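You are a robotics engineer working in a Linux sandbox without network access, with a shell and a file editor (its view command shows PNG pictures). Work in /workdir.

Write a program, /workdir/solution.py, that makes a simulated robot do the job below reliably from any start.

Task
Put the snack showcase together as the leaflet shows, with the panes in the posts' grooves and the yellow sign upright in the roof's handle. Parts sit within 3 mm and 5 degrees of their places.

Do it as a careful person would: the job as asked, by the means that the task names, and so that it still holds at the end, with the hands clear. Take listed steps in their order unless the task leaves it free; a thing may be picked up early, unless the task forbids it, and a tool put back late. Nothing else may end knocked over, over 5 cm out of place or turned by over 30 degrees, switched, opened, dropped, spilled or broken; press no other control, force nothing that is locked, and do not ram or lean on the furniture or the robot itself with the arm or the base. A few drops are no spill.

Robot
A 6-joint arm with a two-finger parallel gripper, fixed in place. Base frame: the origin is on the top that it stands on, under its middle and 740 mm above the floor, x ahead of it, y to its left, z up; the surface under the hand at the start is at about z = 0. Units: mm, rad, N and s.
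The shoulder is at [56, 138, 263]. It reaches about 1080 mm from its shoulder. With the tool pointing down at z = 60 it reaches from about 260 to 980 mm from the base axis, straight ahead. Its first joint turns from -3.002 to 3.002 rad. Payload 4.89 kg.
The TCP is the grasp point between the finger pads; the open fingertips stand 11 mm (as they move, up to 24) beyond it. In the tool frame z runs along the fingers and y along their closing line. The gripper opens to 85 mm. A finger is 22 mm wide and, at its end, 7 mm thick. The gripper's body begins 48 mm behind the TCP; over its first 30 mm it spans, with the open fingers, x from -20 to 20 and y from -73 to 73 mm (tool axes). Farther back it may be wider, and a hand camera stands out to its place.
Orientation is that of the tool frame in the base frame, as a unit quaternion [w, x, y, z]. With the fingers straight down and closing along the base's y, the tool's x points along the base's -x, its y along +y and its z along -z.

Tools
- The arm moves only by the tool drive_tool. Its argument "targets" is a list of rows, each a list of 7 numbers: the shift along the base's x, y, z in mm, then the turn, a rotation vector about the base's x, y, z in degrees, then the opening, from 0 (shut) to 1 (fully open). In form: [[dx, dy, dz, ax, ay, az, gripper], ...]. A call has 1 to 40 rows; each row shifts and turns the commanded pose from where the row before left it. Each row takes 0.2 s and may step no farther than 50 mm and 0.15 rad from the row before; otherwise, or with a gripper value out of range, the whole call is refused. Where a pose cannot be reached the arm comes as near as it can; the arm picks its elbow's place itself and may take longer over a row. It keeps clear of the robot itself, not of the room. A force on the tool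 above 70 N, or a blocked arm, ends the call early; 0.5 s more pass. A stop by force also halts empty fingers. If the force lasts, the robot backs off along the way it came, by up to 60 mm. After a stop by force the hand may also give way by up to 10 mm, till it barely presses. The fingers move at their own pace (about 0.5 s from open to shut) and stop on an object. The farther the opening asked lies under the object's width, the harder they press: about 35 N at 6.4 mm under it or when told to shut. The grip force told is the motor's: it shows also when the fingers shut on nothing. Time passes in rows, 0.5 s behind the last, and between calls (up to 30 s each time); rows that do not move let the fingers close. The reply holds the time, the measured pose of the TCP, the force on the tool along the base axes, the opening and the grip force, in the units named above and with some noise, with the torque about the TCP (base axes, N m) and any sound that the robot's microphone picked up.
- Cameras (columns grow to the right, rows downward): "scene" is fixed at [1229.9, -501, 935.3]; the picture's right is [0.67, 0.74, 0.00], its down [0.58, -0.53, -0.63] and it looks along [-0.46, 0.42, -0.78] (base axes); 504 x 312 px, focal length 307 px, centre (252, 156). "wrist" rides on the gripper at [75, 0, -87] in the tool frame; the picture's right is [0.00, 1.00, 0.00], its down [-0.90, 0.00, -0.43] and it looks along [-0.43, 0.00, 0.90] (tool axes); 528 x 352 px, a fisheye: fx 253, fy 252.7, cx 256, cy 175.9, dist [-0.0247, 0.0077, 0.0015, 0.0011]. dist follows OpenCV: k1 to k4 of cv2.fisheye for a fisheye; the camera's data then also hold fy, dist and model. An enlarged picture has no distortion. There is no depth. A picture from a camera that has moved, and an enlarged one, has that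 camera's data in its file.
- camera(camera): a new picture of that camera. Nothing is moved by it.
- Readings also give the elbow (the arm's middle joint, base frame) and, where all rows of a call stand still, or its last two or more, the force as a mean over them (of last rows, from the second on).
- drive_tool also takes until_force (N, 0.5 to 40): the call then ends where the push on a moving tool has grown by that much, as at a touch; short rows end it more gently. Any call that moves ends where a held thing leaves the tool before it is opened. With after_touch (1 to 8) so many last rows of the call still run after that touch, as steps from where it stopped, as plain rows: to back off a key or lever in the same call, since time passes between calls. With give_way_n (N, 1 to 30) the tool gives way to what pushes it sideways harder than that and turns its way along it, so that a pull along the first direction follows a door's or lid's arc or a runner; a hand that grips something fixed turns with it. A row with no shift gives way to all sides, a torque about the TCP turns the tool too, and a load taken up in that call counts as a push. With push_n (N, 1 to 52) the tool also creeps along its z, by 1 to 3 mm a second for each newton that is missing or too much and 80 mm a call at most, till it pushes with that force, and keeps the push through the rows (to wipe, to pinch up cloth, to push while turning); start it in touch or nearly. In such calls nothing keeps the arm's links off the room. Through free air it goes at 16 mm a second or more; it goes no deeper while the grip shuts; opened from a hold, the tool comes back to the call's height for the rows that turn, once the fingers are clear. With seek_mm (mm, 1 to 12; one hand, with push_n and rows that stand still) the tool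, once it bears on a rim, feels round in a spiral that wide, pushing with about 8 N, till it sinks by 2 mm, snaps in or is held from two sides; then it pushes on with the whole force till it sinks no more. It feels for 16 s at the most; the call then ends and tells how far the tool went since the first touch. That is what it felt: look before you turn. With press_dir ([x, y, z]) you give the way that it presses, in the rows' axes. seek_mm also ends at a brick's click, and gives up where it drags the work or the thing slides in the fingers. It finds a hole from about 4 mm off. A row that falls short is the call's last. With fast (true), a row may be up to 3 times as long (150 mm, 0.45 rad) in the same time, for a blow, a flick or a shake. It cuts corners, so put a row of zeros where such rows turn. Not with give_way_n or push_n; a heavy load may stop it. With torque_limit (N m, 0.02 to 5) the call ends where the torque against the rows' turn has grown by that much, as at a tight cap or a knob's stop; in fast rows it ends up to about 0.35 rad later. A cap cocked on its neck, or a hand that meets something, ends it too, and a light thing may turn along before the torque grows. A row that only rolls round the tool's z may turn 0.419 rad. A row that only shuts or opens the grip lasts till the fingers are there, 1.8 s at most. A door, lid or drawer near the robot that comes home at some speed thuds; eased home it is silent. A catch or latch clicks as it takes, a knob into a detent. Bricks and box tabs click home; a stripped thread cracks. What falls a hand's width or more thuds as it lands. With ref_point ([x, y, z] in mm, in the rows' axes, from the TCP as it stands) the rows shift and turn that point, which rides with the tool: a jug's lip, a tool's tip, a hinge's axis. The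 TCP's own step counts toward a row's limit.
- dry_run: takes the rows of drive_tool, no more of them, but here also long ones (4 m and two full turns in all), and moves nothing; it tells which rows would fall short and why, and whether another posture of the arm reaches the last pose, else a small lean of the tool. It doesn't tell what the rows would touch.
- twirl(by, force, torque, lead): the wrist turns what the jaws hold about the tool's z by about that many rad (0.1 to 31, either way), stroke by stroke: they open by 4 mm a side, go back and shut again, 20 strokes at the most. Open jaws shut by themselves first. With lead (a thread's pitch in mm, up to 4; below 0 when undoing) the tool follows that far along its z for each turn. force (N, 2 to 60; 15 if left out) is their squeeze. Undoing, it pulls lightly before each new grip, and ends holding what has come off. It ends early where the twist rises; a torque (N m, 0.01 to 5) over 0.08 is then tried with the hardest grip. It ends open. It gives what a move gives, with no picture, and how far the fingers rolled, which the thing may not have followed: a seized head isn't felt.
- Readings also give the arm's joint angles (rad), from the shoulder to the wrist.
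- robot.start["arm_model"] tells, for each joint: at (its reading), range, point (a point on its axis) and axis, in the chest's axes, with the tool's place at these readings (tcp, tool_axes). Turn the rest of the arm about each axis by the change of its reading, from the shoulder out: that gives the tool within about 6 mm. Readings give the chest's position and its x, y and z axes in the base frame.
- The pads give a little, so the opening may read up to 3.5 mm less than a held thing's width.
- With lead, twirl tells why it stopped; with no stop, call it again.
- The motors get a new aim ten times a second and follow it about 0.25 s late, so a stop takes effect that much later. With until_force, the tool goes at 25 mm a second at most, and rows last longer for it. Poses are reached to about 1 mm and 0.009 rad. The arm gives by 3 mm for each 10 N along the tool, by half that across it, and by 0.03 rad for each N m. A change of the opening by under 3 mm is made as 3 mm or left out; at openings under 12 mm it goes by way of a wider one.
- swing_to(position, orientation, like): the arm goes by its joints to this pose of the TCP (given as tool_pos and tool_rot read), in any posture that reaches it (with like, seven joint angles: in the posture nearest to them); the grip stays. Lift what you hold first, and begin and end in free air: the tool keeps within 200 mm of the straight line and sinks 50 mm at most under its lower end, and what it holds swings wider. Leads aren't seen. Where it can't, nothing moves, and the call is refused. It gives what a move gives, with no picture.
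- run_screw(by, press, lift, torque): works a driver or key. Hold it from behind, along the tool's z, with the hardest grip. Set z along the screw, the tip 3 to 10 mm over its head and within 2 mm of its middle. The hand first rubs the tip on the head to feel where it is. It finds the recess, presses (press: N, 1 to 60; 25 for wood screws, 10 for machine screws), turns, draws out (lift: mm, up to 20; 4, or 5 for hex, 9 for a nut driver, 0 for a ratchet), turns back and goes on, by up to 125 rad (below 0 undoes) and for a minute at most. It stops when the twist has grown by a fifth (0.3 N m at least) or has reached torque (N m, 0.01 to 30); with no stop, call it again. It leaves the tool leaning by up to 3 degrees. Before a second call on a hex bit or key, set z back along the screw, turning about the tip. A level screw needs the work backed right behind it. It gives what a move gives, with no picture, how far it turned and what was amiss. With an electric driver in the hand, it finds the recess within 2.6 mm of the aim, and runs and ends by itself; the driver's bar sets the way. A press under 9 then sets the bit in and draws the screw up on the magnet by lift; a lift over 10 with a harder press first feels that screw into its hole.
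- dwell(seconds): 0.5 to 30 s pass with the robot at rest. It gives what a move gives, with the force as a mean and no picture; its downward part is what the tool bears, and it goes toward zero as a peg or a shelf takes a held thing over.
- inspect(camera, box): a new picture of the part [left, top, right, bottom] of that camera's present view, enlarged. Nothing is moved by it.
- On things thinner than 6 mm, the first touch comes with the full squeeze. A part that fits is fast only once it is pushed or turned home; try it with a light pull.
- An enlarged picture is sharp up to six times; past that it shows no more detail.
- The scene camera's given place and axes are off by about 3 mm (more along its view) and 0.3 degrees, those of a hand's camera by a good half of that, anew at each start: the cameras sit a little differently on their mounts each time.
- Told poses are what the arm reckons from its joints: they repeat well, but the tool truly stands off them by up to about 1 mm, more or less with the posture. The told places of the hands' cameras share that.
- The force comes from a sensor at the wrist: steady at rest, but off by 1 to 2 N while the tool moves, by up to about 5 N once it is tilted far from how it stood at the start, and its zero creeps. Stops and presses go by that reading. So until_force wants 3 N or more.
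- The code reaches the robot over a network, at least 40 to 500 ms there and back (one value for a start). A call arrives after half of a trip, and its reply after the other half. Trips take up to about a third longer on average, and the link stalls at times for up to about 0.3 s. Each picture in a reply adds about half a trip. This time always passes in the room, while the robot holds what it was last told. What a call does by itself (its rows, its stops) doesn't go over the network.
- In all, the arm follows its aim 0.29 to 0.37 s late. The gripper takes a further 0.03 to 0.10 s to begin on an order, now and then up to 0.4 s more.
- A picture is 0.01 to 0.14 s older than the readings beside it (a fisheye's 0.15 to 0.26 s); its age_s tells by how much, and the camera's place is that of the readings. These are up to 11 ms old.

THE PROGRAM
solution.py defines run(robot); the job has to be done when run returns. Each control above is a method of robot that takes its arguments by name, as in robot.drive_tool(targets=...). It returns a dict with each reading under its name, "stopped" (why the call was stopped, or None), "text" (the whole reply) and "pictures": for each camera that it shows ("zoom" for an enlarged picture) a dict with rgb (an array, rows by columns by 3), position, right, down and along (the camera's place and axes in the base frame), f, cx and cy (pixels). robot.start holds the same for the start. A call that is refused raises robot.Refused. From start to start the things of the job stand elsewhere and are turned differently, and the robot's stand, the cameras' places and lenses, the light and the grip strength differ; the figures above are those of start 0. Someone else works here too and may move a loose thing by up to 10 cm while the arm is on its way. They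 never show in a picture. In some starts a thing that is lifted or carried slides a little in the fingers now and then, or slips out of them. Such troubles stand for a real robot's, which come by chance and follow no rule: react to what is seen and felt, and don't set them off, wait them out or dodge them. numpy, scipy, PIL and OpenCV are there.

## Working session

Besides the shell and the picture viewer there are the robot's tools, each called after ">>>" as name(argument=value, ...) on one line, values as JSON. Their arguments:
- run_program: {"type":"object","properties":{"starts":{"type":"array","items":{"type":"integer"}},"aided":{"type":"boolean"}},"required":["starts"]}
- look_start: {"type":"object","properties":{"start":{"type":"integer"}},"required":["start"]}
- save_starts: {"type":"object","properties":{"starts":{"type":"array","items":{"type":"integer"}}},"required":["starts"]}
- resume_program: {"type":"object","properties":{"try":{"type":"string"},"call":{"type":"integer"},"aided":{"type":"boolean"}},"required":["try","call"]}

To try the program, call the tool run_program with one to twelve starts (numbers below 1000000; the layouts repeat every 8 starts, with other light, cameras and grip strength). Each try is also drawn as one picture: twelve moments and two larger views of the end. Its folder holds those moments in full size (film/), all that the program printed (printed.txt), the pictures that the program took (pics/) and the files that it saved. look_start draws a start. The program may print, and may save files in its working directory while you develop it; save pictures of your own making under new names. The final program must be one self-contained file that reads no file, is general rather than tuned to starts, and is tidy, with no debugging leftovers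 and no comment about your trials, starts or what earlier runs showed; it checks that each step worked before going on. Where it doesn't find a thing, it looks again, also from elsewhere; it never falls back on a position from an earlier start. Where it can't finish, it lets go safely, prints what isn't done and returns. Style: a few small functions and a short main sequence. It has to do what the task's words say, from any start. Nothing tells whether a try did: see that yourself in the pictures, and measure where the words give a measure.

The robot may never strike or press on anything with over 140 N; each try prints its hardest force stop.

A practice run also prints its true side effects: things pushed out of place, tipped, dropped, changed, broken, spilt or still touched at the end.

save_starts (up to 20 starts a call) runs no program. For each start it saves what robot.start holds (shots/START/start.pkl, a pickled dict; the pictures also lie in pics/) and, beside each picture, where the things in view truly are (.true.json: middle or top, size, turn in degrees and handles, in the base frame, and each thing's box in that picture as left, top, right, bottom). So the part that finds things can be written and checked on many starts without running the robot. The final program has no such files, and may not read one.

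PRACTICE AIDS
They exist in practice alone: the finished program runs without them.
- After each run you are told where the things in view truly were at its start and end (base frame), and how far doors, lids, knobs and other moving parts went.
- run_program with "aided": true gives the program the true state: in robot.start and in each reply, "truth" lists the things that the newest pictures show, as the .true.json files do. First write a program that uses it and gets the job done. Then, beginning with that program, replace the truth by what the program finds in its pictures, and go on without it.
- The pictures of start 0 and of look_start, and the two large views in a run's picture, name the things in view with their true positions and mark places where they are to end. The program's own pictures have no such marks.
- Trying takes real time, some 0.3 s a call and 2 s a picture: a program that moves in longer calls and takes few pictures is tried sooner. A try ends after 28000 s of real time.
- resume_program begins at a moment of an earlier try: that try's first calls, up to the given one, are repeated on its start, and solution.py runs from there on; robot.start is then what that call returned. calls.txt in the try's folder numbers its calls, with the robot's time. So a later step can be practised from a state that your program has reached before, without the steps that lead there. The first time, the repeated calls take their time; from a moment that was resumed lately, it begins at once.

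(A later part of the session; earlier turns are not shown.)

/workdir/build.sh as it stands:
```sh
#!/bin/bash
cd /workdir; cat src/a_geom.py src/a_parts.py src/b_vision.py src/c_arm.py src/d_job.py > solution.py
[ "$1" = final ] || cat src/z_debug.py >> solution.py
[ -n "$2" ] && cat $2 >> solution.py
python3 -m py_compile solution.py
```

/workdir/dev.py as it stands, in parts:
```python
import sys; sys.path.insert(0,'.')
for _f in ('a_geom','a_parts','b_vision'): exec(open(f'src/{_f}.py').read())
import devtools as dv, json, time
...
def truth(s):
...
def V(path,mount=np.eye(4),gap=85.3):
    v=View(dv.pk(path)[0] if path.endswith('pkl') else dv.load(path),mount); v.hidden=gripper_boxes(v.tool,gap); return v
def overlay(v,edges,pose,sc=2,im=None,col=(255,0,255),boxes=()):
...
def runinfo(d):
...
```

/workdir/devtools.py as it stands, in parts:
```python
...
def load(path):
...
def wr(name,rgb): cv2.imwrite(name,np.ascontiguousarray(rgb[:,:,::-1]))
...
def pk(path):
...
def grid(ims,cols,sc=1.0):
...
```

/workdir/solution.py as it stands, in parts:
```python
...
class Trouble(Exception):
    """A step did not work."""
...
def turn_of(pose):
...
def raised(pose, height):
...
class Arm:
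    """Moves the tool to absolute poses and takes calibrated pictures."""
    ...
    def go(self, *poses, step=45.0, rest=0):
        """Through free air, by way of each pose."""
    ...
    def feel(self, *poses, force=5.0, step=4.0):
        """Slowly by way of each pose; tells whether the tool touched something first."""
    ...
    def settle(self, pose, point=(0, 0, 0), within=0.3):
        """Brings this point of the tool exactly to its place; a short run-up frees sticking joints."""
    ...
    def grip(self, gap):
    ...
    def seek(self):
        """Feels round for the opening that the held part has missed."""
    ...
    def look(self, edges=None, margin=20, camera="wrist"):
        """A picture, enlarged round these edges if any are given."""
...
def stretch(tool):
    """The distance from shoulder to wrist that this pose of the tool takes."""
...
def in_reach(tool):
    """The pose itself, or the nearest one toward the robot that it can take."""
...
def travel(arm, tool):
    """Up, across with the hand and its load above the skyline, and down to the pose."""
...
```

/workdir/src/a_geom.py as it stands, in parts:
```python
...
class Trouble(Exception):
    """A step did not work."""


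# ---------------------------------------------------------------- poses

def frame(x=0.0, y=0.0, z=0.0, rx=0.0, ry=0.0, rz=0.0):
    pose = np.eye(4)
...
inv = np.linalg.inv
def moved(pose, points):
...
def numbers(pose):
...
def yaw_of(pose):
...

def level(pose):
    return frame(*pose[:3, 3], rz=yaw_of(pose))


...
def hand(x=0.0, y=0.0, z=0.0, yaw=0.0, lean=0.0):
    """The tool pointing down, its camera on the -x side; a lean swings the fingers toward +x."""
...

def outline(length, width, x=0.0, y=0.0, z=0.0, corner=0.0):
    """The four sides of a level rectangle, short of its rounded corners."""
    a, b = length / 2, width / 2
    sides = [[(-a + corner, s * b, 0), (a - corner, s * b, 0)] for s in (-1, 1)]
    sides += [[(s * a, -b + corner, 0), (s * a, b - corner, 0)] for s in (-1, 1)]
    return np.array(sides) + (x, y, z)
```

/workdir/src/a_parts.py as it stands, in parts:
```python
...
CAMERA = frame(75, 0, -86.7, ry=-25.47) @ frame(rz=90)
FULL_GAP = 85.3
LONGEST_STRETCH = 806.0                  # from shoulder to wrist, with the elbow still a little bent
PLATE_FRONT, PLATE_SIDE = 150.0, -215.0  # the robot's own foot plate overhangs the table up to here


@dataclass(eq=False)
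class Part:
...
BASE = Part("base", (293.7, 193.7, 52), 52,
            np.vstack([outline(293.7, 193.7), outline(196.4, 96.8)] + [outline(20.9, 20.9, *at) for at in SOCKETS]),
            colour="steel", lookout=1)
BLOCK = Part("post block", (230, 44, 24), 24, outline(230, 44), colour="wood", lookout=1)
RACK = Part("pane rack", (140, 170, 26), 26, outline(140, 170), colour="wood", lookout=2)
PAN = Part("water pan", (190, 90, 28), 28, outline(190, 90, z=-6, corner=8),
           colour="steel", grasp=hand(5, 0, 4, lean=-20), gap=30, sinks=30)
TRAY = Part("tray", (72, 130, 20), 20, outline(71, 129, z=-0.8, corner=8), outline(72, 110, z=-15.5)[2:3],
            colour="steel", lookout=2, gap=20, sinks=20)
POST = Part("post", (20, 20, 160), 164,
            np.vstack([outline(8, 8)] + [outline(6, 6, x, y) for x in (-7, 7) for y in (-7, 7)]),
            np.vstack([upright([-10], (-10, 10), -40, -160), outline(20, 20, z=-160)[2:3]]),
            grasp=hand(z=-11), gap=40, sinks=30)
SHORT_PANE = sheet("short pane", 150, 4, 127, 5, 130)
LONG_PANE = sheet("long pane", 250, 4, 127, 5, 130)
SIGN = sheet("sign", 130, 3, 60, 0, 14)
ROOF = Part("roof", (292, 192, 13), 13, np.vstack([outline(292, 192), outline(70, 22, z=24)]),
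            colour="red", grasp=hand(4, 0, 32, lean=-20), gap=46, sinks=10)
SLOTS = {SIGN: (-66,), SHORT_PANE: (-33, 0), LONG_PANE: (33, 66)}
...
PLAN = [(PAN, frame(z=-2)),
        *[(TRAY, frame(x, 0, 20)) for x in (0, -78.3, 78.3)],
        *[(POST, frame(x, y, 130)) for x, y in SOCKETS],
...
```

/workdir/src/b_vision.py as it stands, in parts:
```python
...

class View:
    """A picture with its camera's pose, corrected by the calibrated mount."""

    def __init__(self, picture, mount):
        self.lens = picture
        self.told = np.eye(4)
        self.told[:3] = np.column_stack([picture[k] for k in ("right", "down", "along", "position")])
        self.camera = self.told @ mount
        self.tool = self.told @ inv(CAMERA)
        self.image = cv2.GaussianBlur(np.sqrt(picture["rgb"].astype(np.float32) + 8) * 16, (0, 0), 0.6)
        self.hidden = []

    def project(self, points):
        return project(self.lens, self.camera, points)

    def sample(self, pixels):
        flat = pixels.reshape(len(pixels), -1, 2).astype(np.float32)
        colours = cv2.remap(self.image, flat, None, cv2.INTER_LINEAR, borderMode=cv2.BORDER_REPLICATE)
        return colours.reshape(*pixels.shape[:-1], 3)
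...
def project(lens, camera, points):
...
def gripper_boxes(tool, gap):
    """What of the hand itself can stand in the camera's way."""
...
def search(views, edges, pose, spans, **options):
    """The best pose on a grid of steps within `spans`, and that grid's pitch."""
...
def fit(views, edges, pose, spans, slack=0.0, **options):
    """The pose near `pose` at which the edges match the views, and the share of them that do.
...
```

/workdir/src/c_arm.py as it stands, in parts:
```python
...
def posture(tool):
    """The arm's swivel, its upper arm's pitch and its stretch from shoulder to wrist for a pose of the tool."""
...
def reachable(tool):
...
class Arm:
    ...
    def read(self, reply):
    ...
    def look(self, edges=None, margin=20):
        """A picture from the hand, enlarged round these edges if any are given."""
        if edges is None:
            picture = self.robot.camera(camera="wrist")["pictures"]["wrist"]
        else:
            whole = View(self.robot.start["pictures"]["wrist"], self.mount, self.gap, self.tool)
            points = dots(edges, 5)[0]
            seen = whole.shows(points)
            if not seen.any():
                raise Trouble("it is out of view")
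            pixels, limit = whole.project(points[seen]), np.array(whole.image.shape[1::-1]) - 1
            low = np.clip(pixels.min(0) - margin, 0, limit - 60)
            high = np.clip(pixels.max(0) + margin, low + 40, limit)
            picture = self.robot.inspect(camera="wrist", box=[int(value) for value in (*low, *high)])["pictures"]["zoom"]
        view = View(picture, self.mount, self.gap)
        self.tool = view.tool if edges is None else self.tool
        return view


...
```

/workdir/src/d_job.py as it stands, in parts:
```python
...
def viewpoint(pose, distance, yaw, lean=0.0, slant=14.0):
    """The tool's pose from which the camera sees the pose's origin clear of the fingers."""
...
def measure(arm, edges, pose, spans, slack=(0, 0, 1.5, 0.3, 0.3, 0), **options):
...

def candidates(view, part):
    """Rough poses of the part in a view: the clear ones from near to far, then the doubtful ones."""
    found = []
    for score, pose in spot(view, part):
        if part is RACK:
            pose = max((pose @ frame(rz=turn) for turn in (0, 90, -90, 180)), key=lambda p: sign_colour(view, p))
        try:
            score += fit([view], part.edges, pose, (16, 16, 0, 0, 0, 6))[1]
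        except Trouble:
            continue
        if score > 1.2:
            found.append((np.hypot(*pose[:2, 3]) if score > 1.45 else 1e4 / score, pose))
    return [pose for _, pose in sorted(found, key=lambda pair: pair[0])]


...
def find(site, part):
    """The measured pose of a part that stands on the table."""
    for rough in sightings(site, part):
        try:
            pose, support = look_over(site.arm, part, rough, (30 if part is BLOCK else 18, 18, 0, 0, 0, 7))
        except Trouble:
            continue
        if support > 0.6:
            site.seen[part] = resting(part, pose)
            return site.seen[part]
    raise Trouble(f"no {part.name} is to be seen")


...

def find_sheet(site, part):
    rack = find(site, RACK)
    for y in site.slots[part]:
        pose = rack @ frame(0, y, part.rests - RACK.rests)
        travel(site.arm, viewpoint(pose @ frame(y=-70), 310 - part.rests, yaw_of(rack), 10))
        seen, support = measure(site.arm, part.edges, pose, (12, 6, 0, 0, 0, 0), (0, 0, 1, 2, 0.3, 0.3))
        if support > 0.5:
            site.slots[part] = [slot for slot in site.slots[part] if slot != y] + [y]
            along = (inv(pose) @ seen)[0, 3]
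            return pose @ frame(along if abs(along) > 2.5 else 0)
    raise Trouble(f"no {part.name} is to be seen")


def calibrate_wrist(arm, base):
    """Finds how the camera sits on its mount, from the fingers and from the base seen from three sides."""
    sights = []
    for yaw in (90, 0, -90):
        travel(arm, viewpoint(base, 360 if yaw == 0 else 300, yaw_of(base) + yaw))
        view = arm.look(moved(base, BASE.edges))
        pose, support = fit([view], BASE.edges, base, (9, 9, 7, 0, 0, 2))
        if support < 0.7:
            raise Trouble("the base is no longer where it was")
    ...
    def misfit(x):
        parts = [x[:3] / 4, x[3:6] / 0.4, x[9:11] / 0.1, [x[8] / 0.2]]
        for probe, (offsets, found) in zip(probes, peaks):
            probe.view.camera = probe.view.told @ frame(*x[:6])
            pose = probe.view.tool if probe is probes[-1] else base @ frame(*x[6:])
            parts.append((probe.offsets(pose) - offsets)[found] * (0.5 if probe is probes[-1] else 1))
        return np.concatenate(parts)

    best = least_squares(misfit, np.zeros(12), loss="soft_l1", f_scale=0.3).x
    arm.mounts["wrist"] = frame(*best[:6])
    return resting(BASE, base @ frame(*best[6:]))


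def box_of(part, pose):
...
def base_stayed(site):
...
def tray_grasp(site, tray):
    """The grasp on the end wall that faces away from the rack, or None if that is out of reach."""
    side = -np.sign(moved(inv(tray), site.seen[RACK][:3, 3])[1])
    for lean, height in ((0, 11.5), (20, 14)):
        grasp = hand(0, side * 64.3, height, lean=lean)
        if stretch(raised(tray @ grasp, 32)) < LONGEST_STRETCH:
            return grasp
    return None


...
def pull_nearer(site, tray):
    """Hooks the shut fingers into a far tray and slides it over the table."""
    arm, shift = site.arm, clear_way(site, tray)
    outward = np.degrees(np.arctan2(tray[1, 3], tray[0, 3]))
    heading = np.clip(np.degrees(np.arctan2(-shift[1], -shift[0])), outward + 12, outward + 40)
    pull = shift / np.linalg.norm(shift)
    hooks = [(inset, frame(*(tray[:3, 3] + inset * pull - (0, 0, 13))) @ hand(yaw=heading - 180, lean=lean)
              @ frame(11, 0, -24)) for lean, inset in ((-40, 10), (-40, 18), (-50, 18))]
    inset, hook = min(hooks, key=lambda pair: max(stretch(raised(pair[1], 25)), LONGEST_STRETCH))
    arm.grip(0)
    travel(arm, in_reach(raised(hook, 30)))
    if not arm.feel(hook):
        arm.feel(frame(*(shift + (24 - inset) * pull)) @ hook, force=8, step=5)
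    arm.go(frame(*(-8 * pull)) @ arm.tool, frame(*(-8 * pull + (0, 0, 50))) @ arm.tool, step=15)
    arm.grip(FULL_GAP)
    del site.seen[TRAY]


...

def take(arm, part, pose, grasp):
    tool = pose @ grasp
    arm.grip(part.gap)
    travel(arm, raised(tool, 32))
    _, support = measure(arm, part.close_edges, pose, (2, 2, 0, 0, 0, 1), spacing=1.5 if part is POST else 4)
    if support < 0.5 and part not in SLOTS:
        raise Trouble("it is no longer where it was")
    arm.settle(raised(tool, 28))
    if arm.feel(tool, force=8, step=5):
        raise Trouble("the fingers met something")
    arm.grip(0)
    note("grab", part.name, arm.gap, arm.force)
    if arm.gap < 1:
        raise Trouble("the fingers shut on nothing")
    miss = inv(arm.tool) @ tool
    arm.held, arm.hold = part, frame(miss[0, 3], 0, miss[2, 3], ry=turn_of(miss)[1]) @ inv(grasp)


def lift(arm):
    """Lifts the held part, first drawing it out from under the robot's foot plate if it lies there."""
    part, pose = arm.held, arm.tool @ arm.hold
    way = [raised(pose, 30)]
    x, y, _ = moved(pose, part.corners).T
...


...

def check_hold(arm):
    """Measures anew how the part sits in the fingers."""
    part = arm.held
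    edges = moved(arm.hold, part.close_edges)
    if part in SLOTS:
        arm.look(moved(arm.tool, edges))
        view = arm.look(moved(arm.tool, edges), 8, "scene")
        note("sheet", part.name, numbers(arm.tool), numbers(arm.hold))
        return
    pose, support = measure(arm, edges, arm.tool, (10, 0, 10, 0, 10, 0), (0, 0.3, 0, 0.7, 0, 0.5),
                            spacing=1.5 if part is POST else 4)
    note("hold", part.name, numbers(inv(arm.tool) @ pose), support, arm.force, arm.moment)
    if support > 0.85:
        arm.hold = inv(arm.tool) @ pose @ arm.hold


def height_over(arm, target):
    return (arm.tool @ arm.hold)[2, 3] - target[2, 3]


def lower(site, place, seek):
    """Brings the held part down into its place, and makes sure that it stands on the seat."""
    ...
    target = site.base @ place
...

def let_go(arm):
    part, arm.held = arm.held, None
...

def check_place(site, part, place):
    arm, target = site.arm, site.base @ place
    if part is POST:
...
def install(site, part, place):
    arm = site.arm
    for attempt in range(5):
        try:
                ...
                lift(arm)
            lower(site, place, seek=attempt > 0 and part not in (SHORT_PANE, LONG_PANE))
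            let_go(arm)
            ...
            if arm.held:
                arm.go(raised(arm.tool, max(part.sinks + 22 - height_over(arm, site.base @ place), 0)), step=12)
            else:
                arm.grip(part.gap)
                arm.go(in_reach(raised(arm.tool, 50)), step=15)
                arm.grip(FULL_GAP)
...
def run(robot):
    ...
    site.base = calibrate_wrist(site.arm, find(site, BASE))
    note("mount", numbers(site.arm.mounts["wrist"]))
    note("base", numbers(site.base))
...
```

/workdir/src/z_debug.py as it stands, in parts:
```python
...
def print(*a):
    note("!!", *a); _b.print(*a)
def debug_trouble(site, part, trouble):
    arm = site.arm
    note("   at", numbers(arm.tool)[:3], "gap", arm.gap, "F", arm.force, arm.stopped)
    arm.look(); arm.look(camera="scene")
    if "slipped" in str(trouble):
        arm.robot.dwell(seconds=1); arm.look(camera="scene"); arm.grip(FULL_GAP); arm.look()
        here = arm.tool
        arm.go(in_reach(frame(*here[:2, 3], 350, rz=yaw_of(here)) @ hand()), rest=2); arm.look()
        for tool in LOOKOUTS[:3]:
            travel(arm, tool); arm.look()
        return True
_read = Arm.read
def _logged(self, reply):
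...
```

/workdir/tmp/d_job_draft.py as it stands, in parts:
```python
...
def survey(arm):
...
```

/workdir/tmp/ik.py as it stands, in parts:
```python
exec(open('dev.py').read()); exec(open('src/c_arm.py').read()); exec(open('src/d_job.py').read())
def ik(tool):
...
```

```bash
cd /workdir && cat > sub.py <<'E'
def sub(path, old, new):
    path='/workdir/src/'+path
    s=open(path).read(); assert s.count(old)==1,(path,old,s.count(old)); open(path,'w').write(s.replace(old,new))
def between(path, a, b, new):
    path='/workdir/src/'+path
    s=open(path).read(); i=s.index(a); j=s.index(b,i) if b else len(s); open(path,'w').write(s[:i]+new+s[j:])
E
python3 - <<'E'
from sub import *
sub('c_arm.py','view.tool if edges is None else self.tool','view.tool')
sub('a_geom.py','''    """A step did not work."""
''','''    """A step did not work."""


class Slip(Trouble):
    """The held part has left the fingers."""
''')
sub('a_geom.py','''def level(pose):
    return frame(*pose[:3, 3], rz=yaw_of(pose))
''','''def tilt_of(pose):
    return np.degrees(np.arccos(np.clip(pose[2, 2], -1, 1)))


def apart(one, other):
    return np.linalg.norm(one[:3, 3] - other[:3, 3])
''')
between('a_geom.py','def outline(',None,'''def outline(length, width, x=0.0, y=0.0, z=0.0, corner=0.0):
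    """The four sides of a level rectangle, and the middles of its corners if these are rounded."""
    a, b = length / 2, width / 2
    sides = [[(-a + corner, s * b, 0), (a - corner, s * b, 0)] for s in (-1, 1)]
    sides += [[(s * a, -b + corner, 0), (s * a, b - corner, 0)] for s in (-1, 1)]
    sides += [[(s * (a - 0.55 * corner), t * (b - 0.05 * corner), 0), (s * (a - 0.05 * corner), t * (b - 0.55 * corner), 0)]
              for s in (-1, 1) for t in (-1, 1) if corner]
    return np.array(sides) + (x, y, z)


''')
sub('a_parts.py','''PLATE_FRONT,''','''FARTHEST_BACK = 17.0                     # the upper arm's lean; beyond it the elbow swings out toward the wall
PLATE_FRONT,''')
sub('a_parts.py','''RACK = Part("pane rack", (140, 170, 26), 26, outline(140, 170), colour="wood", lookout=2)''','''RACK = Part("pane rack", (140, 170, 26), 26,
            np.vstack([outline(140, 170)] + [outline(140, 4.8, y=y)[:2] for y in range(-66, 67, 33)]),
            colour="wood", lookout=2)''')
between('b_vision.py','class View:','    def project(self','''class View:
    """A picture from the hand, with its camera's pose corrected by the calibrated mount."""

    def __init__(self, picture, mount, gap, tool=None):
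        told = np.eye(4)
        told[:3] = np.column_stack([picture[key] for key in ("right", "down", "along", "position")])
        self.lens, self.tool = picture, told @ inv(CAMERA) if tool is None else tool
        self.camera, self.hidden = self.tool @ CAMERA @ mount, gripper_boxes(self.tool, gap)
        self.image = cv2.GaussianBlur(np.sqrt(picture["rgb"].astype(np.float32) + 8) * 16, (0, 0), 0.6)

''')
sub('d_job.py','probe.view.told @ frame','probe.view.tool @ CAMERA @ frame')
sub('d_job.py','arm.mounts["wrist"] = frame(*best[:6])','arm.mount = frame(*best[:6])')
sub('d_job.py','site.arm.mounts["wrist"]','site.arm.mount')
s=open('dev.py').read()
s=s.replace("v=View(dv.pk(path)[0] if path.endswith('pkl') else dv.load(path),mount); v.hidden=gripper_boxes(v.tool,gap); return v","return View(dv.pk(path)[0] if path.endswith('pkl') else dv.load(path),mount,gap)")
s=s.replace("for _f in ('a_geom','a_parts','b_vision')","for _f in ('a_geom','a_parts','b_vision','c_arm','d_job')")
s+='''
def note(*a): pass
def pic_at(d,pos,zoom=True):
    """the picture(s) of run d taken nearest to this camera position"""
    fs=sorted(glob.glob(f'{d}/pics/*_{"zoom" if zoom else "wrist"}.json')); return [f[:-5]+'.png' for f in fs if np.linalg.norm(np.array(json.load(open(f))['position'])-pos)<1]
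def pic_of_fit(d,n):
    """the picture under fitNNN.jpg, by likeness"""
    ref=cv2.imread(f'{d}/fit{n:03d}.jpg'); best=None
    for f in glob.glob(f'{d}/pics/*_zoom.png'):
        im=cv2.imread(f)
        if abs(im.shape[0]*1.5-ref.shape[0])>1 or abs(im.shape[1]*1.5-ref.shape[1])>1: continue
        e=np.abs(cv2.resize(ref,im.shape[1::-1],interpolation=cv2.INTER_AREA).astype(int)-im).mean()
        if best is None or e<best[0]: best=(e,f)
    return best[1]
'''
open('dev.py','w').write(s)
E
cat > tmp/t1.py <<'E'
exec(open('dev.py').read())
# rack fits with slot edges
for s,ns in ((27,(6,47,51,55,58)),(20,(6,)),(21,(6,)),(22,(6,)),(23,(6,)),(24,(6,)),(25,(6,)),(26,(6,))):
    d=f'runs/017_start{s}'; mount,base=runinfo(d); t=truth(s)['snack sign'][0]; tr=frame(*t['centre'][:2],26,rz=t['yaw'])@frame(y=66)
    for n in ns:
        v=V(pic_of_fit(d,n),mount); o=[]
        for dy in (-12,0,12):
            p,sup=fit([v],RACK.edges,tr@frame(5,dy,rz=2),(18,18,0,0,0,7),np.array((0,0,1.5,.3,.3,0))); o.append((numbers(inv(tr)@p)[[0,1,5]].round(1).tolist(),round(float(sup),2)))
        print(s,n,o)
E
python3 tmp/t1.py
```

```text
27 6 [([0.1, -0.0, 0.6], 0.7), ([0.1, -0.0, 0.6], 0.71), ([0.1, -0.0, 0.6], 0.71)]
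27 47 [([0.1, -0.4, 0.6], 0.66), ([0.1, -0.4, 0.6], 0.66), ([0.1, -0.4, 0.6], 0.66)]
27 51 [([0.2, 6.5, 0.8], 0.82), ([0.2, 6.4, 0.8], 0.81), ([0.2, 6.6, 0.8], 0.74)]
27 55 [([0.3, 6.6, 0.8], 0.75), ([0.3, 6.6, 0.7], 0.75), ([0.4, 6.4, 0.8], 0.76)]
27 58 [([-0.5, -21.4, 0.8], 0.51), ([-0.9, 11.5, 0.7], 0.73), ([-0.9, 11.5, 0.7], 0.73)]
20 6 [([-1.4, -0.4, 0.1], 0.74), ([-1.4, -0.4, 0.1], 0.74), ([-1.4, -0.4, 0.1], 0.74)]
21 6 [([0.4, 0.1, -0.6], 0.68), ([0.4, 0.1, -0.6], 0.68), ([0.4, 0.1, -0.6], 0.68)]
22 6 [([-0.8, 1.0, 0.8], 0.77), ([-0.8, 1.0, 0.8], 0.77), ([-0.8, 1.0, 0.8], 0.77)]
23 6 [([-0.6, 0.2, 0.3], 0.73), ([-0.6, 0.2, 0.3], 0.73), ([-0.6, 0.2, 0.3], 0.73)]
24 6 [([0.5, -0.5, -0.1], 0.75), ([0.5, -0.5, -0.1], 0.76), ([0.5, -0.5, -0.1], 0.75)]
25 6 [([-0.9, 0.8, -0.4], 0.77), ([-0.9, 0.8, -0.4], 0.77), ([-0.9, 0.8, -0.4], 0.77)]
26 6 [([-1.1, 1.4, 0.4], 0.68), ([-1.1, 1.4, 0.4], 0.68), ([-1.1, 1.4, 0.4], 0.68)]
```

```bash
cd /workdir && cat > tmp/t2.py <<'E'
exec(open('dev.py').read())
L=[]
for s in range(20,31):
    d=f'runs/017_start{s}'; lines=open(d+'/log.txt').read().split('\n')
    for a,b in zip(lines,lines[1:]):
        if 'hold tray' in b:
            n=int(re.search(r'fit(\d+)',a)[1]); v=V(pic_of_fit(d,n),runinfo(d)[0],2.8); L.append((s,n,v))
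import pickle; pickle.dump([(s,n,v.lens,runinfo(f'runs/017_start{s}')[0]) for s,n,v in L],open('tmp/inhand.pkl','wb'))
E
python3 tmp/t2.py; cat > tmp/t3.py <<'E'
exec(open('dev.py').read()); import pickle
ims=[]
for s,n,lens,mount in pickle.load(open('tmp/inhand.pkl','rb')):
    v=View(lens,mount,2.8); lean=20 if tilt_of(v.tool)>10 else 0
    hold=inv(hand(0,-64.3,14 if lean else 11.5,lean=lean)); o=[]
    for name,E in (('old',TRAY.close_edges[[0,1,2,3,8]]),('corn',TRAY.close_edges),('noend',TRAY.close_edges[1:]),('rim',TRAY.edges[1:])):
        p,sup=fit([v],moved(hold,E),v.tool@frame(z=6),(5,0,10,0,2,0),np.array((0,.3,0,.7,0,.5)),spacing=4)
        q=numbers(inv(v.tool@hold)@p@hold); o.append(f'{name} x{q[0]:5.1f} z{q[2]:5.1f} ry{q[4]:5.1f} {sup:.2f}')
        if name=='noend' and lean: ims.append(overlay(v,moved(hold,E),p,1.4))
    print(s,n,lean,' | '.join(o))
dv.wr('tmp/m.png',dv.grid(ims[:6],3,0.85))
E
python3 tmp/t3.py
```

```text
20 13 20 old x  4.2 z  1.8 ry -0.7 0.57 | corn x  5.9 z  0.2 ry -2.0 0.59 | noend x  5.8 z  0.2 ry -2.0 0.54 | rim x -1.7 z  3.0 ry -3.6 0.64
20 17 20 old x  2.2 z -1.4 ry  0.2 0.69 | corn x  2.9 z -1.9 ry -0.1 0.70 | noend x  2.9 z -1.8 ry -0.1 0.67 | rim x  2.9 z -1.8 ry -0.1 0.93
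21 13 20 old x  1.5 z  4.4 ry  1.7 0.56 | corn x  3.2 z  2.8 ry  0.6 0.48 | noend x  4.1 z  1.9 ry -0.2 0.48 | rim x -2.6 z  3.8 ry -2.8 0.63
21 17 20 old x -3.7 z  4.3 ry -2.2 0.50 | corn x -3.6 z  4.3 ry -2.3 0.49 | noend x -3.5 z  4.2 ry -2.4 0.47 | rim x -3.6 z  4.3 ry -2.3 0.68
21 22 20 old x  1.5 z -0.8 ry  0.3 0.79 | corn x  0.9 z -0.4 ry  0.5 0.85 | noend x  0.9 z -0.4 ry  0.5 0.84 | rim x  2.0 z -1.2 ry  0.2 0.90
22 13 20 old x  4.3 z  0.2 ry -1.5 0.57 | corn x -0.6 z  1.0 ry -4.5 0.52 | noend x -0.4 z  0.8 ry -4.6 0.47 | rim x -0.4 z  0.8 ry -4.6 0.66
22 17 20 old x -0.0 z  0.1 ry  0.3 0.72 | corn x  0.5 z -0.2 ry  0.1 0.72 | noend x  0.4 z -0.2 ry  0.2 0.71 | rim x  1.0 z -0.5 ry  0.2 0.80
24 13 20 old x  1.5 z -1.8 ry -1.6 0.63 | corn x -0.0 z  1.5 ry -4.3 0.60 | noend x  1.4 z -1.7 ry -1.6 0.58 | rim x -1.3 z -0.1 ry -1.2 0.71
24 17 20 old x  1.2 z  3.7 ry  0.6 0.53 | corn x  3.1 z  1.8 ry -0.8 0.52 | noend x  2.8 z  2.1 ry -0.4 0.49 | rim x -2.3 z  2.6 ry -4.0 0.69
24 22 20 old x -0.2 z -0.4 ry -2.4 0.76 | corn x -0.1 z -0.5 ry -2.5 0.76 | noend x  0.0 z -0.6 ry -2.5 0.75 | rim x  1.8 z -0.2 ry -0.4 0.88
25 13 20 old x  6.3 z  0.0 ry -2.3 0.55 | corn x  0.8 z  1.4 ry -4.6 0.58 | noend x -2.3 z  3.9 ry -3.0 0.55 | rim x -0.7 z  2.6 ry -3.9 0.72
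25 17 20 old x  4.1 z  3.0 ry  0.0 0.57 | corn x  4.2 z  2.8 ry -0.1 0.54 | noend x  4.0 z  3.0 ry  0.0 0.50 | rim x -1.2 z  3.5 ry -3.4 0.62
25 22 20 old x  0.4 z  0.3 ry  0.5 0.85 | corn x  0.2 z  0.5 ry  0.6 0.86 | noend x  0.2 z  0.4 ry  0.6 0.85 | rim x  1.1 z -0.2 ry  0.2 0.97
27 13 20 old x -3.3 z -1.9 ry -3.0 0.53 | corn x -4.9 z -0.6 ry -2.1 0.61 | noend x -5.2 z -0.3 ry -1.9 0.59 | rim x -5.0 z -0.4 ry -2.0 0.69
27 20 20 old x  1.1 z  3.4 ry  1.2 0.58 | corn x  1.5 z  3.0 ry  0.7 0.55 | noend x  5.1 z -0.6 ry -2.2 0.50 | rim x -0.2 z -1.4 ry -1.6 0.69
27 25 20 old x -0.0 z -0.9 ry -2.5 0.67 | corn x -0.2 z -0.7 ry -2.3 0.67 | noend x -0.4 z -0.6 ry -2.2 0.67 | rim x  1.4 z -0.4 ry -0.1 0.93
29 13 20 old x -4.7 z  0.1 ry  0.3 0.53 | corn x -1.6 z -2.6 ry -1.4 0.56 | noend x -2.2 z -2.0 ry -1.0 0.53 | rim x -2.2 z -2.0 ry -1.0 0.69
30 13 20 old x -2.7 z -0.3 ry -1.7 0.57 | corn x -4.2 z  1.0 ry -1.0 0.55 | noend x -3.2 z  0.2 ry -1.5 0.49 | rim x -1.3 z -1.4 ry -2.5 0.68
```

```bash
cd /workdir && sed -i 's/tilt_of(v.tool)>10/tilt_of(v.tool)<170/' tmp/t3.py && sed -i "s/(('old',TRAY.close_edges\[\[0,1,2,3,8\]\]),('corn',TRAY.close_edges),('noend',TRAY.close_edges\[1:\]),('rim',TRAY.edges\[1:\]))/(('corn',TRAY.close_edges),('noend',np.vstack([TRAY.edges,outline(72,110,z=-16.8)[2:3]])),('rim',TRAY.edges))/" tmp/t3.py && python3 tmp/t3.py
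```

```text
20 13 0 corn x  0.8 z -0.3 ry  0.3 0.92 | noend x  1.7 z -1.7 ry -0.5 0.92 | rim x  0.8 z -0.2 ry  0.4 0.95
20 17 20 corn x  2.9 z -1.9 ry -0.1 0.70 | noend x  1.4 z -0.9 ry  0.2 0.78 | rim x  3.0 z -1.9 ry -0.1 0.92
21 13 0 corn x  0.7 z  0.1 ry  0.2 0.88 | noend x  1.4 z -1.1 ry -0.6 0.90 | rim x  1.2 z -0.8 ry -0.4 0.85
21 17 0 corn x  0.3 z  0.4 ry  0.4 0.93 | noend x  1.0 z -0.7 ry -0.2 0.98 | rim x  0.3 z  0.5 ry  0.4 0.92
21 22 20 corn x  0.9 z -0.4 ry  0.5 0.85 | noend x  0.6 z -0.2 ry  0.5 0.97 | rim x  2.4 z -1.2 ry -0.2 0.90
22 13 0 corn x -0.6 z  0.6 ry  0.2 0.93 | noend x  0.2 z -0.6 ry -0.5 0.91 | rim x  0.1 z -0.4 ry -0.5 0.96
22 17 20 corn x  0.5 z -0.2 ry  0.1 0.72 | noend x -0.7 z  0.6 ry  0.4 0.86 | rim x  0.9 z -0.4 ry  0.2 0.81
24 13 0 corn x -0.3 z -0.0 ry -0.0 0.96 | noend x  0.4 z -1.2 ry -0.9 0.92 | rim x  0.9 z -1.1 ry  0.2 0.98
24 17 0 corn x -0.5 z  0.3 ry  0.1 0.95 | noend x -0.1 z  0.3 ry -1.6 0.95 | rim x -0.2 z -0.2 ry -0.4 0.95
24 22 20 corn x -0.1 z -0.5 ry -2.5 0.76 | noend x -0.4 z  0.9 ry -0.5 0.97 | rim x  1.7 z -0.1 ry -0.4 0.89
25 13 0 corn x  0.8 z  0.4 ry  0.6 0.99 | noend x  1.5 z -0.9 ry -0.2 0.98 | rim x  0.7 z  0.6 ry  0.6 1.00
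25 17 0 corn x  1.5 z  0.1 ry  0.4 0.98 | noend x  2.3 z -1.1 ry -0.4 0.97 | rim x  1.9 z -0.7 ry -0.2 0.95
25 22 20 corn x  0.2 z  0.5 ry  0.6 0.86 | noend x -0.2 z  0.7 ry  0.6 0.97 | rim x  0.2 z  0.5 ry  0.6 0.95
27 13 0 corn x -1.2 z -8.1 ry -0.9 0.89 | noend x -0.6 z -9.1 ry -1.7 0.84 | rim x -1.2 z -8.0 ry -0.8 0.94
27 20 0 corn x -0.2 z -1.1 ry -0.2 0.93 | noend x -0.0 z -0.6 ry -1.6 0.92 | rim x -0.0 z -1.3 ry -0.3 0.97
27 25 20 corn x -0.2 z -0.7 ry -2.3 0.67 | noend x -0.1 z -0.1 ry  0.8 0.89 | rim x  1.3 z -0.5 ry -0.9 0.88
29 13 0 corn x  0.0 z -7.9 ry  0.8 0.91 | noend x  0.9 z -9.6 ry -0.6 0.89 | rim x  0.5 z -8.9 ry -0.0 0.95
30 13 0 corn x  0.5 z -6.5 ry -0.1 0.86 | noend x  1.0 z -7.3 ry -0.4 0.92 | rim x  0.9 z -7.1 ry -0.4 0.94
```

View /workdir/tmp/m.png

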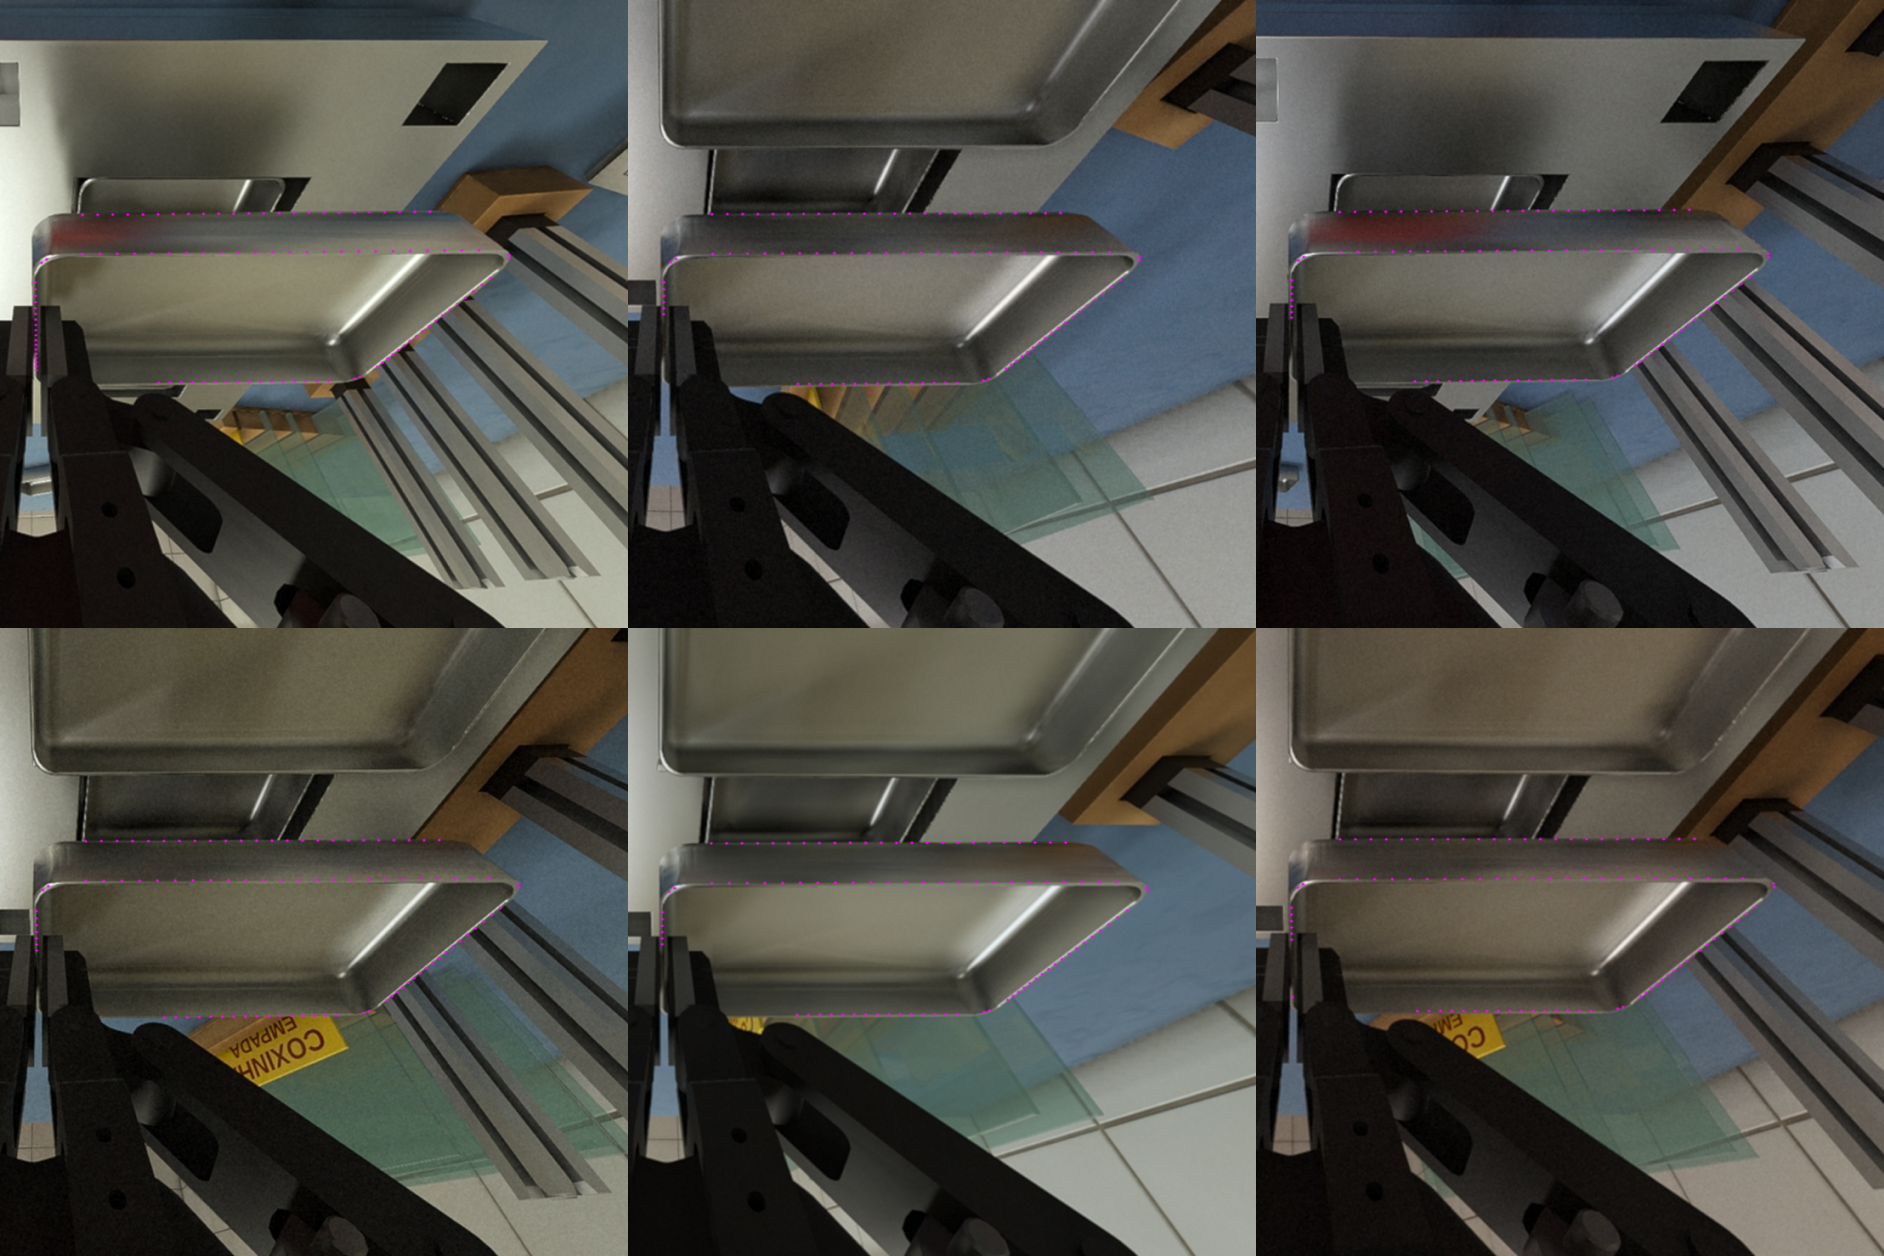

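```bash
cd /workdir && for s in 24 25; do grep -E 'placed|\] base \[[0-9]{3}' runs/017_start$s/log.txt | sed 's/  */ /g' | cut -c1-90; tail -12 runs/017_start$s/log.txt | grep -E 'fit|sheet' | sed 's/  */ /g' | cut -c1-130; done; ls tmp/*.py
```

```text
[39:73] placed water pan [-0.61 -0.22 1.62 -0.19 -0.22 -0.07] 1.0
[66:118] placed tray [-0.22 -0.69 0.23 -0.07 0.84 0.34] 1.0
[92:162] placed tray [ 1.1 -1.13 0.25 0.23 0.08 -0.17] 1.0
[127:238] placed tray [ 0.6 -0.36 0.21 -0.18 0.47 0.04] 1.0
[154:279] placed post [-0.33 -0.27 1.42 0. 0. 0.27] 0.62
[180:317] placed post [-0.26 -0.11 1.11 -0. 0. -0.06] 0.62
[208:358] placed post [-0.52 0. 1.42 -0. -0. 0.18] 0.62
[233:395] placed post [-0.14 -0.59 1.35 -0. -0. 0.04] 0.61
[265:451] placed short pane [ 4.71 0.46 -0.32 0.07 0.08 0.14] 0.74
[294:504] placed short pane [ 2.54 0.54 -0.27 -0.62 -0.08 0.06] 0.71
[320:552] placed long pane [-5.76 0.46 -0.44 0.12 0.09 -0.18] 0.74
[342:592] placed long pane [ 5.58 -0.43 -0.03 -0.17 0.06 -0.16] 0.81
[369:636] placed roof [-0.95 0.19 0.68 -0.22 0.09 0.16] 0.98
[393:674] placed sign [-0.15 -0.29 0.41 0.14 0.02 -0.07] 0.82
[369:636] fit63 n=8 [ 600.8 -119.13 185.68] -2.03 d [-0.95 0.19 0.68 -0.22 0.09 0.16] sup 0.98
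[371:641] fit64 n=4 [952.3 64.52 25.77] -26.17 d [ 0.32 -0.12 -0.23 0.02 0.18 0.02] sup 0.97
[373:644] fit65 n=8 [922.82 5.76 66.06] -26.22 d [-0.54 0.27 0.06 0.23 -0.02 -0.04] sup 0.90
[376:648] fit66 n=10 [922.67 6.05 66.72] -26.32 d [-0.8 0.46 0.72 0.03 0.08 -0.14] sup 0.76
[385:662] sheet sign [ 601.18 -118.85 294.84 3.27 159.71 -0.97] [ -0.26 0. 0.31 -0. -159.63 -0. ]
[393:674] fit67 n=8 [ 601.58 -119.64 258.41] -2.26 d [-0.15 -0.29 0.41 0.14 0.02 -0.07] sup 0.82
[46:77] placed water pan [-0.55 0.64 2.37 -0.1 0.02 -0.15] 1.0
[76:122] placed tray [-1.13 -0.23 0.13 -0.03 0.95 -0.38] 1.0
[103:164] placed tray [-0.55 -0.58 0.05 0.33 0.83 -0.07] 1.0
[146:249] placed tray [ 0.33 -0.28 0.37 0.04 0.38 -0.5 ] 1.0
[176:290] placed post [-0.33 -0.51 1.06 -0. 0. 0.12] 0.62
[204:328] placed post [-0.16 -0.02 1.54 0. -0. -0.1 ] 0.67
[234:368] placed post [-0.55 -0.4 0.79 -0. 0. -0.06] 0.71
[264:408] placed post [-0.3 -0.21 1.45 0. 0. -0.09] 0.65
[291:453] placed short pane [ 3.6 0.85 -0.44 0.76 -0.02 -0.33] 0.78
[319:502] placed short pane [ 2.67 0.13 0.55 0.1 0.12 -0.46] 0.69
[347:548] placed long pane [ 1.22 0.97 -0.5 -0.03 0.06 -0.1 ] 0.7
[373:590] placed long pane [ 2.96 0.94 -0.04 0.31 0.01 -0.15] 0.67
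[400:633] placed roof [-1.52 0.53 0.36 -0.34 0.16 -0.16] 0.98
[427:671] placed sign [ 1.22 0.3 0.63 0.21 0.05 -0.06] 0.82
[400:633] fit63 n=8 [ 596.66 -114.44 185.36] 1.36 d [-1.52 0.53 0.36 -0.34 0.16 -0.16] sup 0.98
[402:636] fit64 n=4 [890.31 -40.44 26.31] -3.44 d [-0.55 -0.16 0.31 0.02 0.01 -0.03] sup 0.99
[404:639] fit65 n=8 [ 887.29 -105.84 66.18] -3.51 d [ 0.9 0.53 0.18 0.41 0.03 -0.07] sup 0.92
[407:643] fit66 n=10 [ 887.28 -106.38 66.57] -3.52 d [ 0.94 -0. 0.57 -0.55 0.13 -0.08] sup 0.76
[420:660] sheet sign [ 598. -115.04 293.96 -1.43 159.9 0.77] [ -0.27 0. 0.31 -0. -159.82 -0. ]
[427:671] fit67 n=8 [ 599.4 -114.6 258.63] 1.46 d [ 1.22 0.3 0.63 0.21 0.05 -0.06] sup 0.82
tmp/ba.py
tmp/ba2.py
tmp/d_job_draft.py
tmp/fing.py
tmp/ik.py
tmp/lay.py
tmp/t.py
tmp/t1.py
tmp/t2.py
tmp/t3.py
tmp/x.py
```

```bash
cd /workdir && python3 - <<'E'
from sub import *
sub('a_parts.py','outline(72, 110, z=-15.5)[2:3]','outline(70.4, 110, z=-17.9)[2:3]')
sub('a_parts.py','(0, -78.3, 78.3)','(0, -79, 79)')
sub('d_job.py','''def candidates(view, part):''','''def survey(arm, part, pose, spans, **options):
    """Measures a part's whole pose from two sides."""
    views = []
    for side in (-1, 1):
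        aim = frame(*pose[:3, 3], rz=yaw_of(pose)) @ frame(35 * side, 70 * side)
        distance = max(130 + 0.65 * max(part.size[:2]), arm.skyline + 125 - pose[2, 3])
        travel(arm, viewpoint(aim, distance, yaw_of(pose), slant=8))
        views.append(arm.look(moved(pose, part.edges), margin=12 + spans[0]))
    return fit(views, part.edges, pose, spans, 1.0, **options)


def candidates(view, part):''')
sub('d_job.py','fit([view], part.edges, pose, (16, 16, 0, 0, 0, 6))','fit([view], part.edges[:4], pose, (16, 16, 0, 0, 0, 6))')
sub('d_job.py','(30 if part is BLOCK else 18, 18, 0, 0, 0, 7)','(20, 20, 0, 0, 0, 7)')
sub('d_job.py','''        if support > 0.6:
            site.seen''','''        if support > (0.55 if part is RACK else 0.7):
            site.seen''')
between('d_job.py','def find_sheet','def calibrate_wrist','''def find_sheet(site, part):
    """A pane or the sign in the rack, where it may lean a little in its slot."""
    rack, height = find(site, RACK), part.size[2]
    for y in site.slots[part]:
        foot = rack @ frame(0, y, part.rests - height - RACK.rests)
        pose = foot @ frame(z=height)
        travel(site.arm, viewpoint(pose @ frame(y=-70), 310 - part.rests, yaw_of(rack), 10))
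        seen, support = measure(site.arm, part.edges, pose, (20, 5, 0, 0, 0, 0), (0, 0, 1, 2, 0.3, 0.3))
        if support > 0.62:
            site.slots[part] = [slot for slot in site.slots[part] if slot != y] + [y]
            along, across, _ = (inv(foot) @ seen)[:3, 3]
            return foot @ frame(along, rx=-np.degrees(across / height)) @ frame(z=height)
    raise Trouble(f"no {part.name} is to be seen")


''')
sub('d_job.py','if stretch(raised(tray @ grasp, 32)) < LONGEST_STRETCH:','if reachable(raised(tray @ grasp, 32)):')
between('d_job.py','    outward = np.degrees(np.arctan2(tray[1, 3]','    arm.grip(0)\n    travel','''    outward = np.degrees(np.arctan2(tray[1, 3], tray[0, 3]))
    facing = np.clip(np.degrees(np.arctan2(-shift[1], -shift[0])), outward + 12, outward + 30)
    pull = shift / np.linalg.norm(shift)
    hooks = [(inset, frame(*(tray[:3, 3] + inset * pull - (0, 0, 13))) @ hand(yaw=facing - 180, lean=lean)
              @ frame(11, 0, -24)) for lean, inset in ((-40, 10), (-40, 18), (-46, 18))]
    inset, hook = min(hooks, key=lambda pair: max(posture(raised(pair[1], 25))[2], LONGEST_STRETCH))
''')
sub('d_job.py','travel(arm, in_reach(raised(hook, 30)))','travel(arm, raised(hook, 30))')
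between('d_job.py','def take(','def lift(','''def take(arm, part, pose, grasp):
    tool, above = pose @ grasp, pose @ frame(z=28) @ grasp
    arm.grip(part.gap)
    travel(arm, raised(above, 4))
    _, support = measure(arm, part.close_edges, pose, (2, 2, 0, 0, 0, 1), spacing=1.5 if part is POST else 4)
    if support < 0.5 and part not in SLOTS:
        raise Trouble("it is no longer where it was")
    arm.settle(above)
    if arm.feel(tool, force=8, step=5):
        raise Trouble("the fingers met something")
    arm.grip(0)
    note("grab", part.name, arm.gap, arm.force)
    if arm.gap < 1:
        raise Trouble("the fingers shut on nothing")
    miss = inv(arm.tool) @ tool
    arm.held, arm.hold = part, frame(miss[0, 3], 0, miss[2, 3], ry=turn_of(miss)[1]) @ inv(grasp)


''')
sub('d_job.py','way = [raised(pose, 30)]','way = [pose @ frame(z=30)]')
between('d_job.py','def check_hold','def height_over','''def check_hold(arm):
    """Measures anew how the part sits in the fingers, in case it has slid."""
    part = arm.held
    edges = moved(arm.hold, part.close_edges)
    view = arm.look(moved(arm.tool, edges), 30)
    if part in SLOTS:
        note("sheet", part.name, numbers(arm.tool), numbers(arm.hold))
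        return
    for slide, spans in ((0, (2, 0, 0, 0, 1, 0)), (9, (6, 0, 12, 0, 2, 0)), (6, (12, 0, 14, 0, 12, 0))):
        pose, support = fit([view], edges, arm.tool @ frame(z=slide), spans, np.array((0, 0.3, 0.3, 0.7, 0, 0.5)),
                            spacing=1.5 if part is POST else 4)
        note("hold", part.name, numbers(inv(arm.tool) @ pose), support)
        if support > 0.8:
            arm.hold = inv(arm.tool) @ pose @ arm.hold
            return


''')
between('d_job.py','def lower(','def let_go','''def lower(site, target, attempt):
    """Brings the held part down into its place, and makes sure that it stands on the seat."""
    arm, part = site.arm, site.arm.held
    travel(arm, raised(target @ inv(arm.hold), part.sinks + 30))
    base_stayed(site)
    check_hold(arm)
    aside = (0, 0, -2.5, 2.5, -5, 5, 0, 0)[attempt] if part in (SHORT_PANE, LONG_PANE) else 0
    tool = target @ frame(aside) @ inv(arm.hold)
    arm.settle(raised(tool, (4 if part is TRAY else part.sinks) + 8), moved(arm.hold, part.corners[4:]))
    touched = arm.feel(raised(tool, -7))
    note("lower", part.name, touched, numbers(inv(target) @ arm.tool @ arm.hold), arm.force, arm.moment)
    allowed = 3.5 if part is ROOF else min(0.7 * part.sinks, 20)
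    if attempt and height_over(arm, target) > allowed and part not in (SHORT_PANE, LONG_PANE):
        arm.seek()
        touched = arm.feel(raised(arm.tool, -7 - height_over(arm, target)))
        note("seek", part.name, touched, numbers(inv(target) @ arm.tool @ arm.hold), arm.force, arm.moment)
    if not touched or height_over(arm, target) > allowed:
        raise Trouble("it does not go home")


''')
between('d_job.py','def check_place','@dataclass','''def check_place(site, part, target):
    arm = site.arm
    if part is POST:
        pose, support = measure(arm, part.close_edges, target, (5, 5, 0, 0, 0, 2), (0, 0, 2, 0, 0, 0), spacing=1.5,
                                boxes=[box_of(BASE, site.base)])
    elif part in SLOTS:
        travel(arm, viewpoint(target @ frame(y=-70), 200, yaw_of(target)))
        pose, support = measure(arm, part.edges, target, (8 if part is SIGN else 0, 5, 0, 0, 0, 0), (0, 0, 1, 2, 0.3, 0.3))
    else:
        pose, support = survey(arm, part, raised(target, 2), (5, 5, 4, 2, 4, 2))
    note("placed", part.name, numbers(inv(target) @ pose), support)


''')
sub('d_job.py','for attempt in range(5):','for attempt in range(8):')
sub('d_job.py','lower(site, place, seek=attempt > 0 and part not in (SHORT_PANE, LONG_PANE))','lower(site, site.base @ place, attempt)')
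sub('d_job.py','check_place(site, part, place)\n            site','check_place(site, part, site.base @ place)\n            site')
sub('d_job.py','arm.go(in_reach(raised(arm.tool, 50)), step=15)','arm.go(raised(arm.tool, 50), step=15)')
sub('d_job.py','part.sinks + 22 - height_over','part.sinks + 30 - height_over')
between('z_debug.py','def debug_trouble','_read = Arm.read','''def debug_trouble(site, part, trouble):
    arm = site.arm
    note("   at", numbers(arm.tool)[:3], "gap", arm.gap, "F", arm.force, str(arm.stopped)[:50])
    arm.look(); arm.robot.camera(camera="scene")
    if isinstance(trouble, Slip):
        here = (arm.tool @ arm.hold)[:3, 3]
        arm.grip(FULL_GAP); arm.go(raised(arm.tool, 40))
        for dx, dy in ((0, 0), (-70, -110), (-70, 110)):
            travel(arm, viewpoint(frame(here[0] + dx, here[1] + dy, 20), 360, 0, -20 if here[0] < 450 else 0, 8)); v = arm.look()
            note("   dropview", part.name, v.camera[:3, 3], here)
        arm.robot.camera(camera="scene")
''')
E
./build.sh dev && grep -n 'level(\|stretch(' solution.py; cat tmp/t.py | head -40
```

```text
exec(open('dev.py').read())
ims=[]
for d in ('runs/012_start1','runs/012_start4'):
    M,base=runinfo(d)
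    for f in sorted(glob.glob(d+'/pics/*zoom.png')):
        p=dv.load(f)
        if p['rgb'].shape[0]==312: continue
        v=View(p,M); z=v.tool[2,3]; l=moved(inv(base),v.tool[:3,3]); lean=np.degrees(np.arcsin(v.tool[0,2]))
        part=None
        if abs(z-212)<3 and abs(abs(l[0])-130)<3: part,gap=POST,20
        elif abs(z-111)<3 and abs(l[1]-64)<3: part,gap=TRAY,3; TRAY.grasp=hand(0,64.3,8)
        elif abs(z-256)<4 and abs(l[0]-4)<3 and lean<-15: part,gap=ROOF,22
        elif abs(z-104)<3 and abs(l[0]-5)<3 and lean<-15: part,gap=PAN,3
        if not part: continue
        v.hidden=gripper_boxes(v.tool,gap)
        e=moved(inv(part.grasp),part.close_edges)
        pose,sup=fit([v],e,v.tool,(10,0,10,0,10,0),np.array((0,.3,0,.7,0,.5)),spacing=1.5 if part is POST else 4)
        print(f[5:],part.name,numbers(inv(v.tool)@pose),round(sup,2))
def mask(v,gap):
    im=v.lens['rgb'].copy(); X,Y=np.meshgrid(np.arange(-200,200,2.),np.arange(-300,300,2.)); P=moved(v.tool,np.stack([X,Y,0*X+40],-1).reshape(-1,3))
    v.hidden=[]; a=v.shows(P); v.hidden=gripper_boxes(v.tool,gap)
    for u in v.project(P[a&~v.shows(P)])[::3]: im[int(u[1]),int(u[0])]=(255,0,255)
    return im
M,base=runinfo('runs/012_start4')
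dv.wr('tmp/m.png',np.hstack([mask(V('runs/012_start4/pics/%s_wrist'%n,M),g)[130:] for n,g in (('053',85.3),('152',40),('279',4))]))
```

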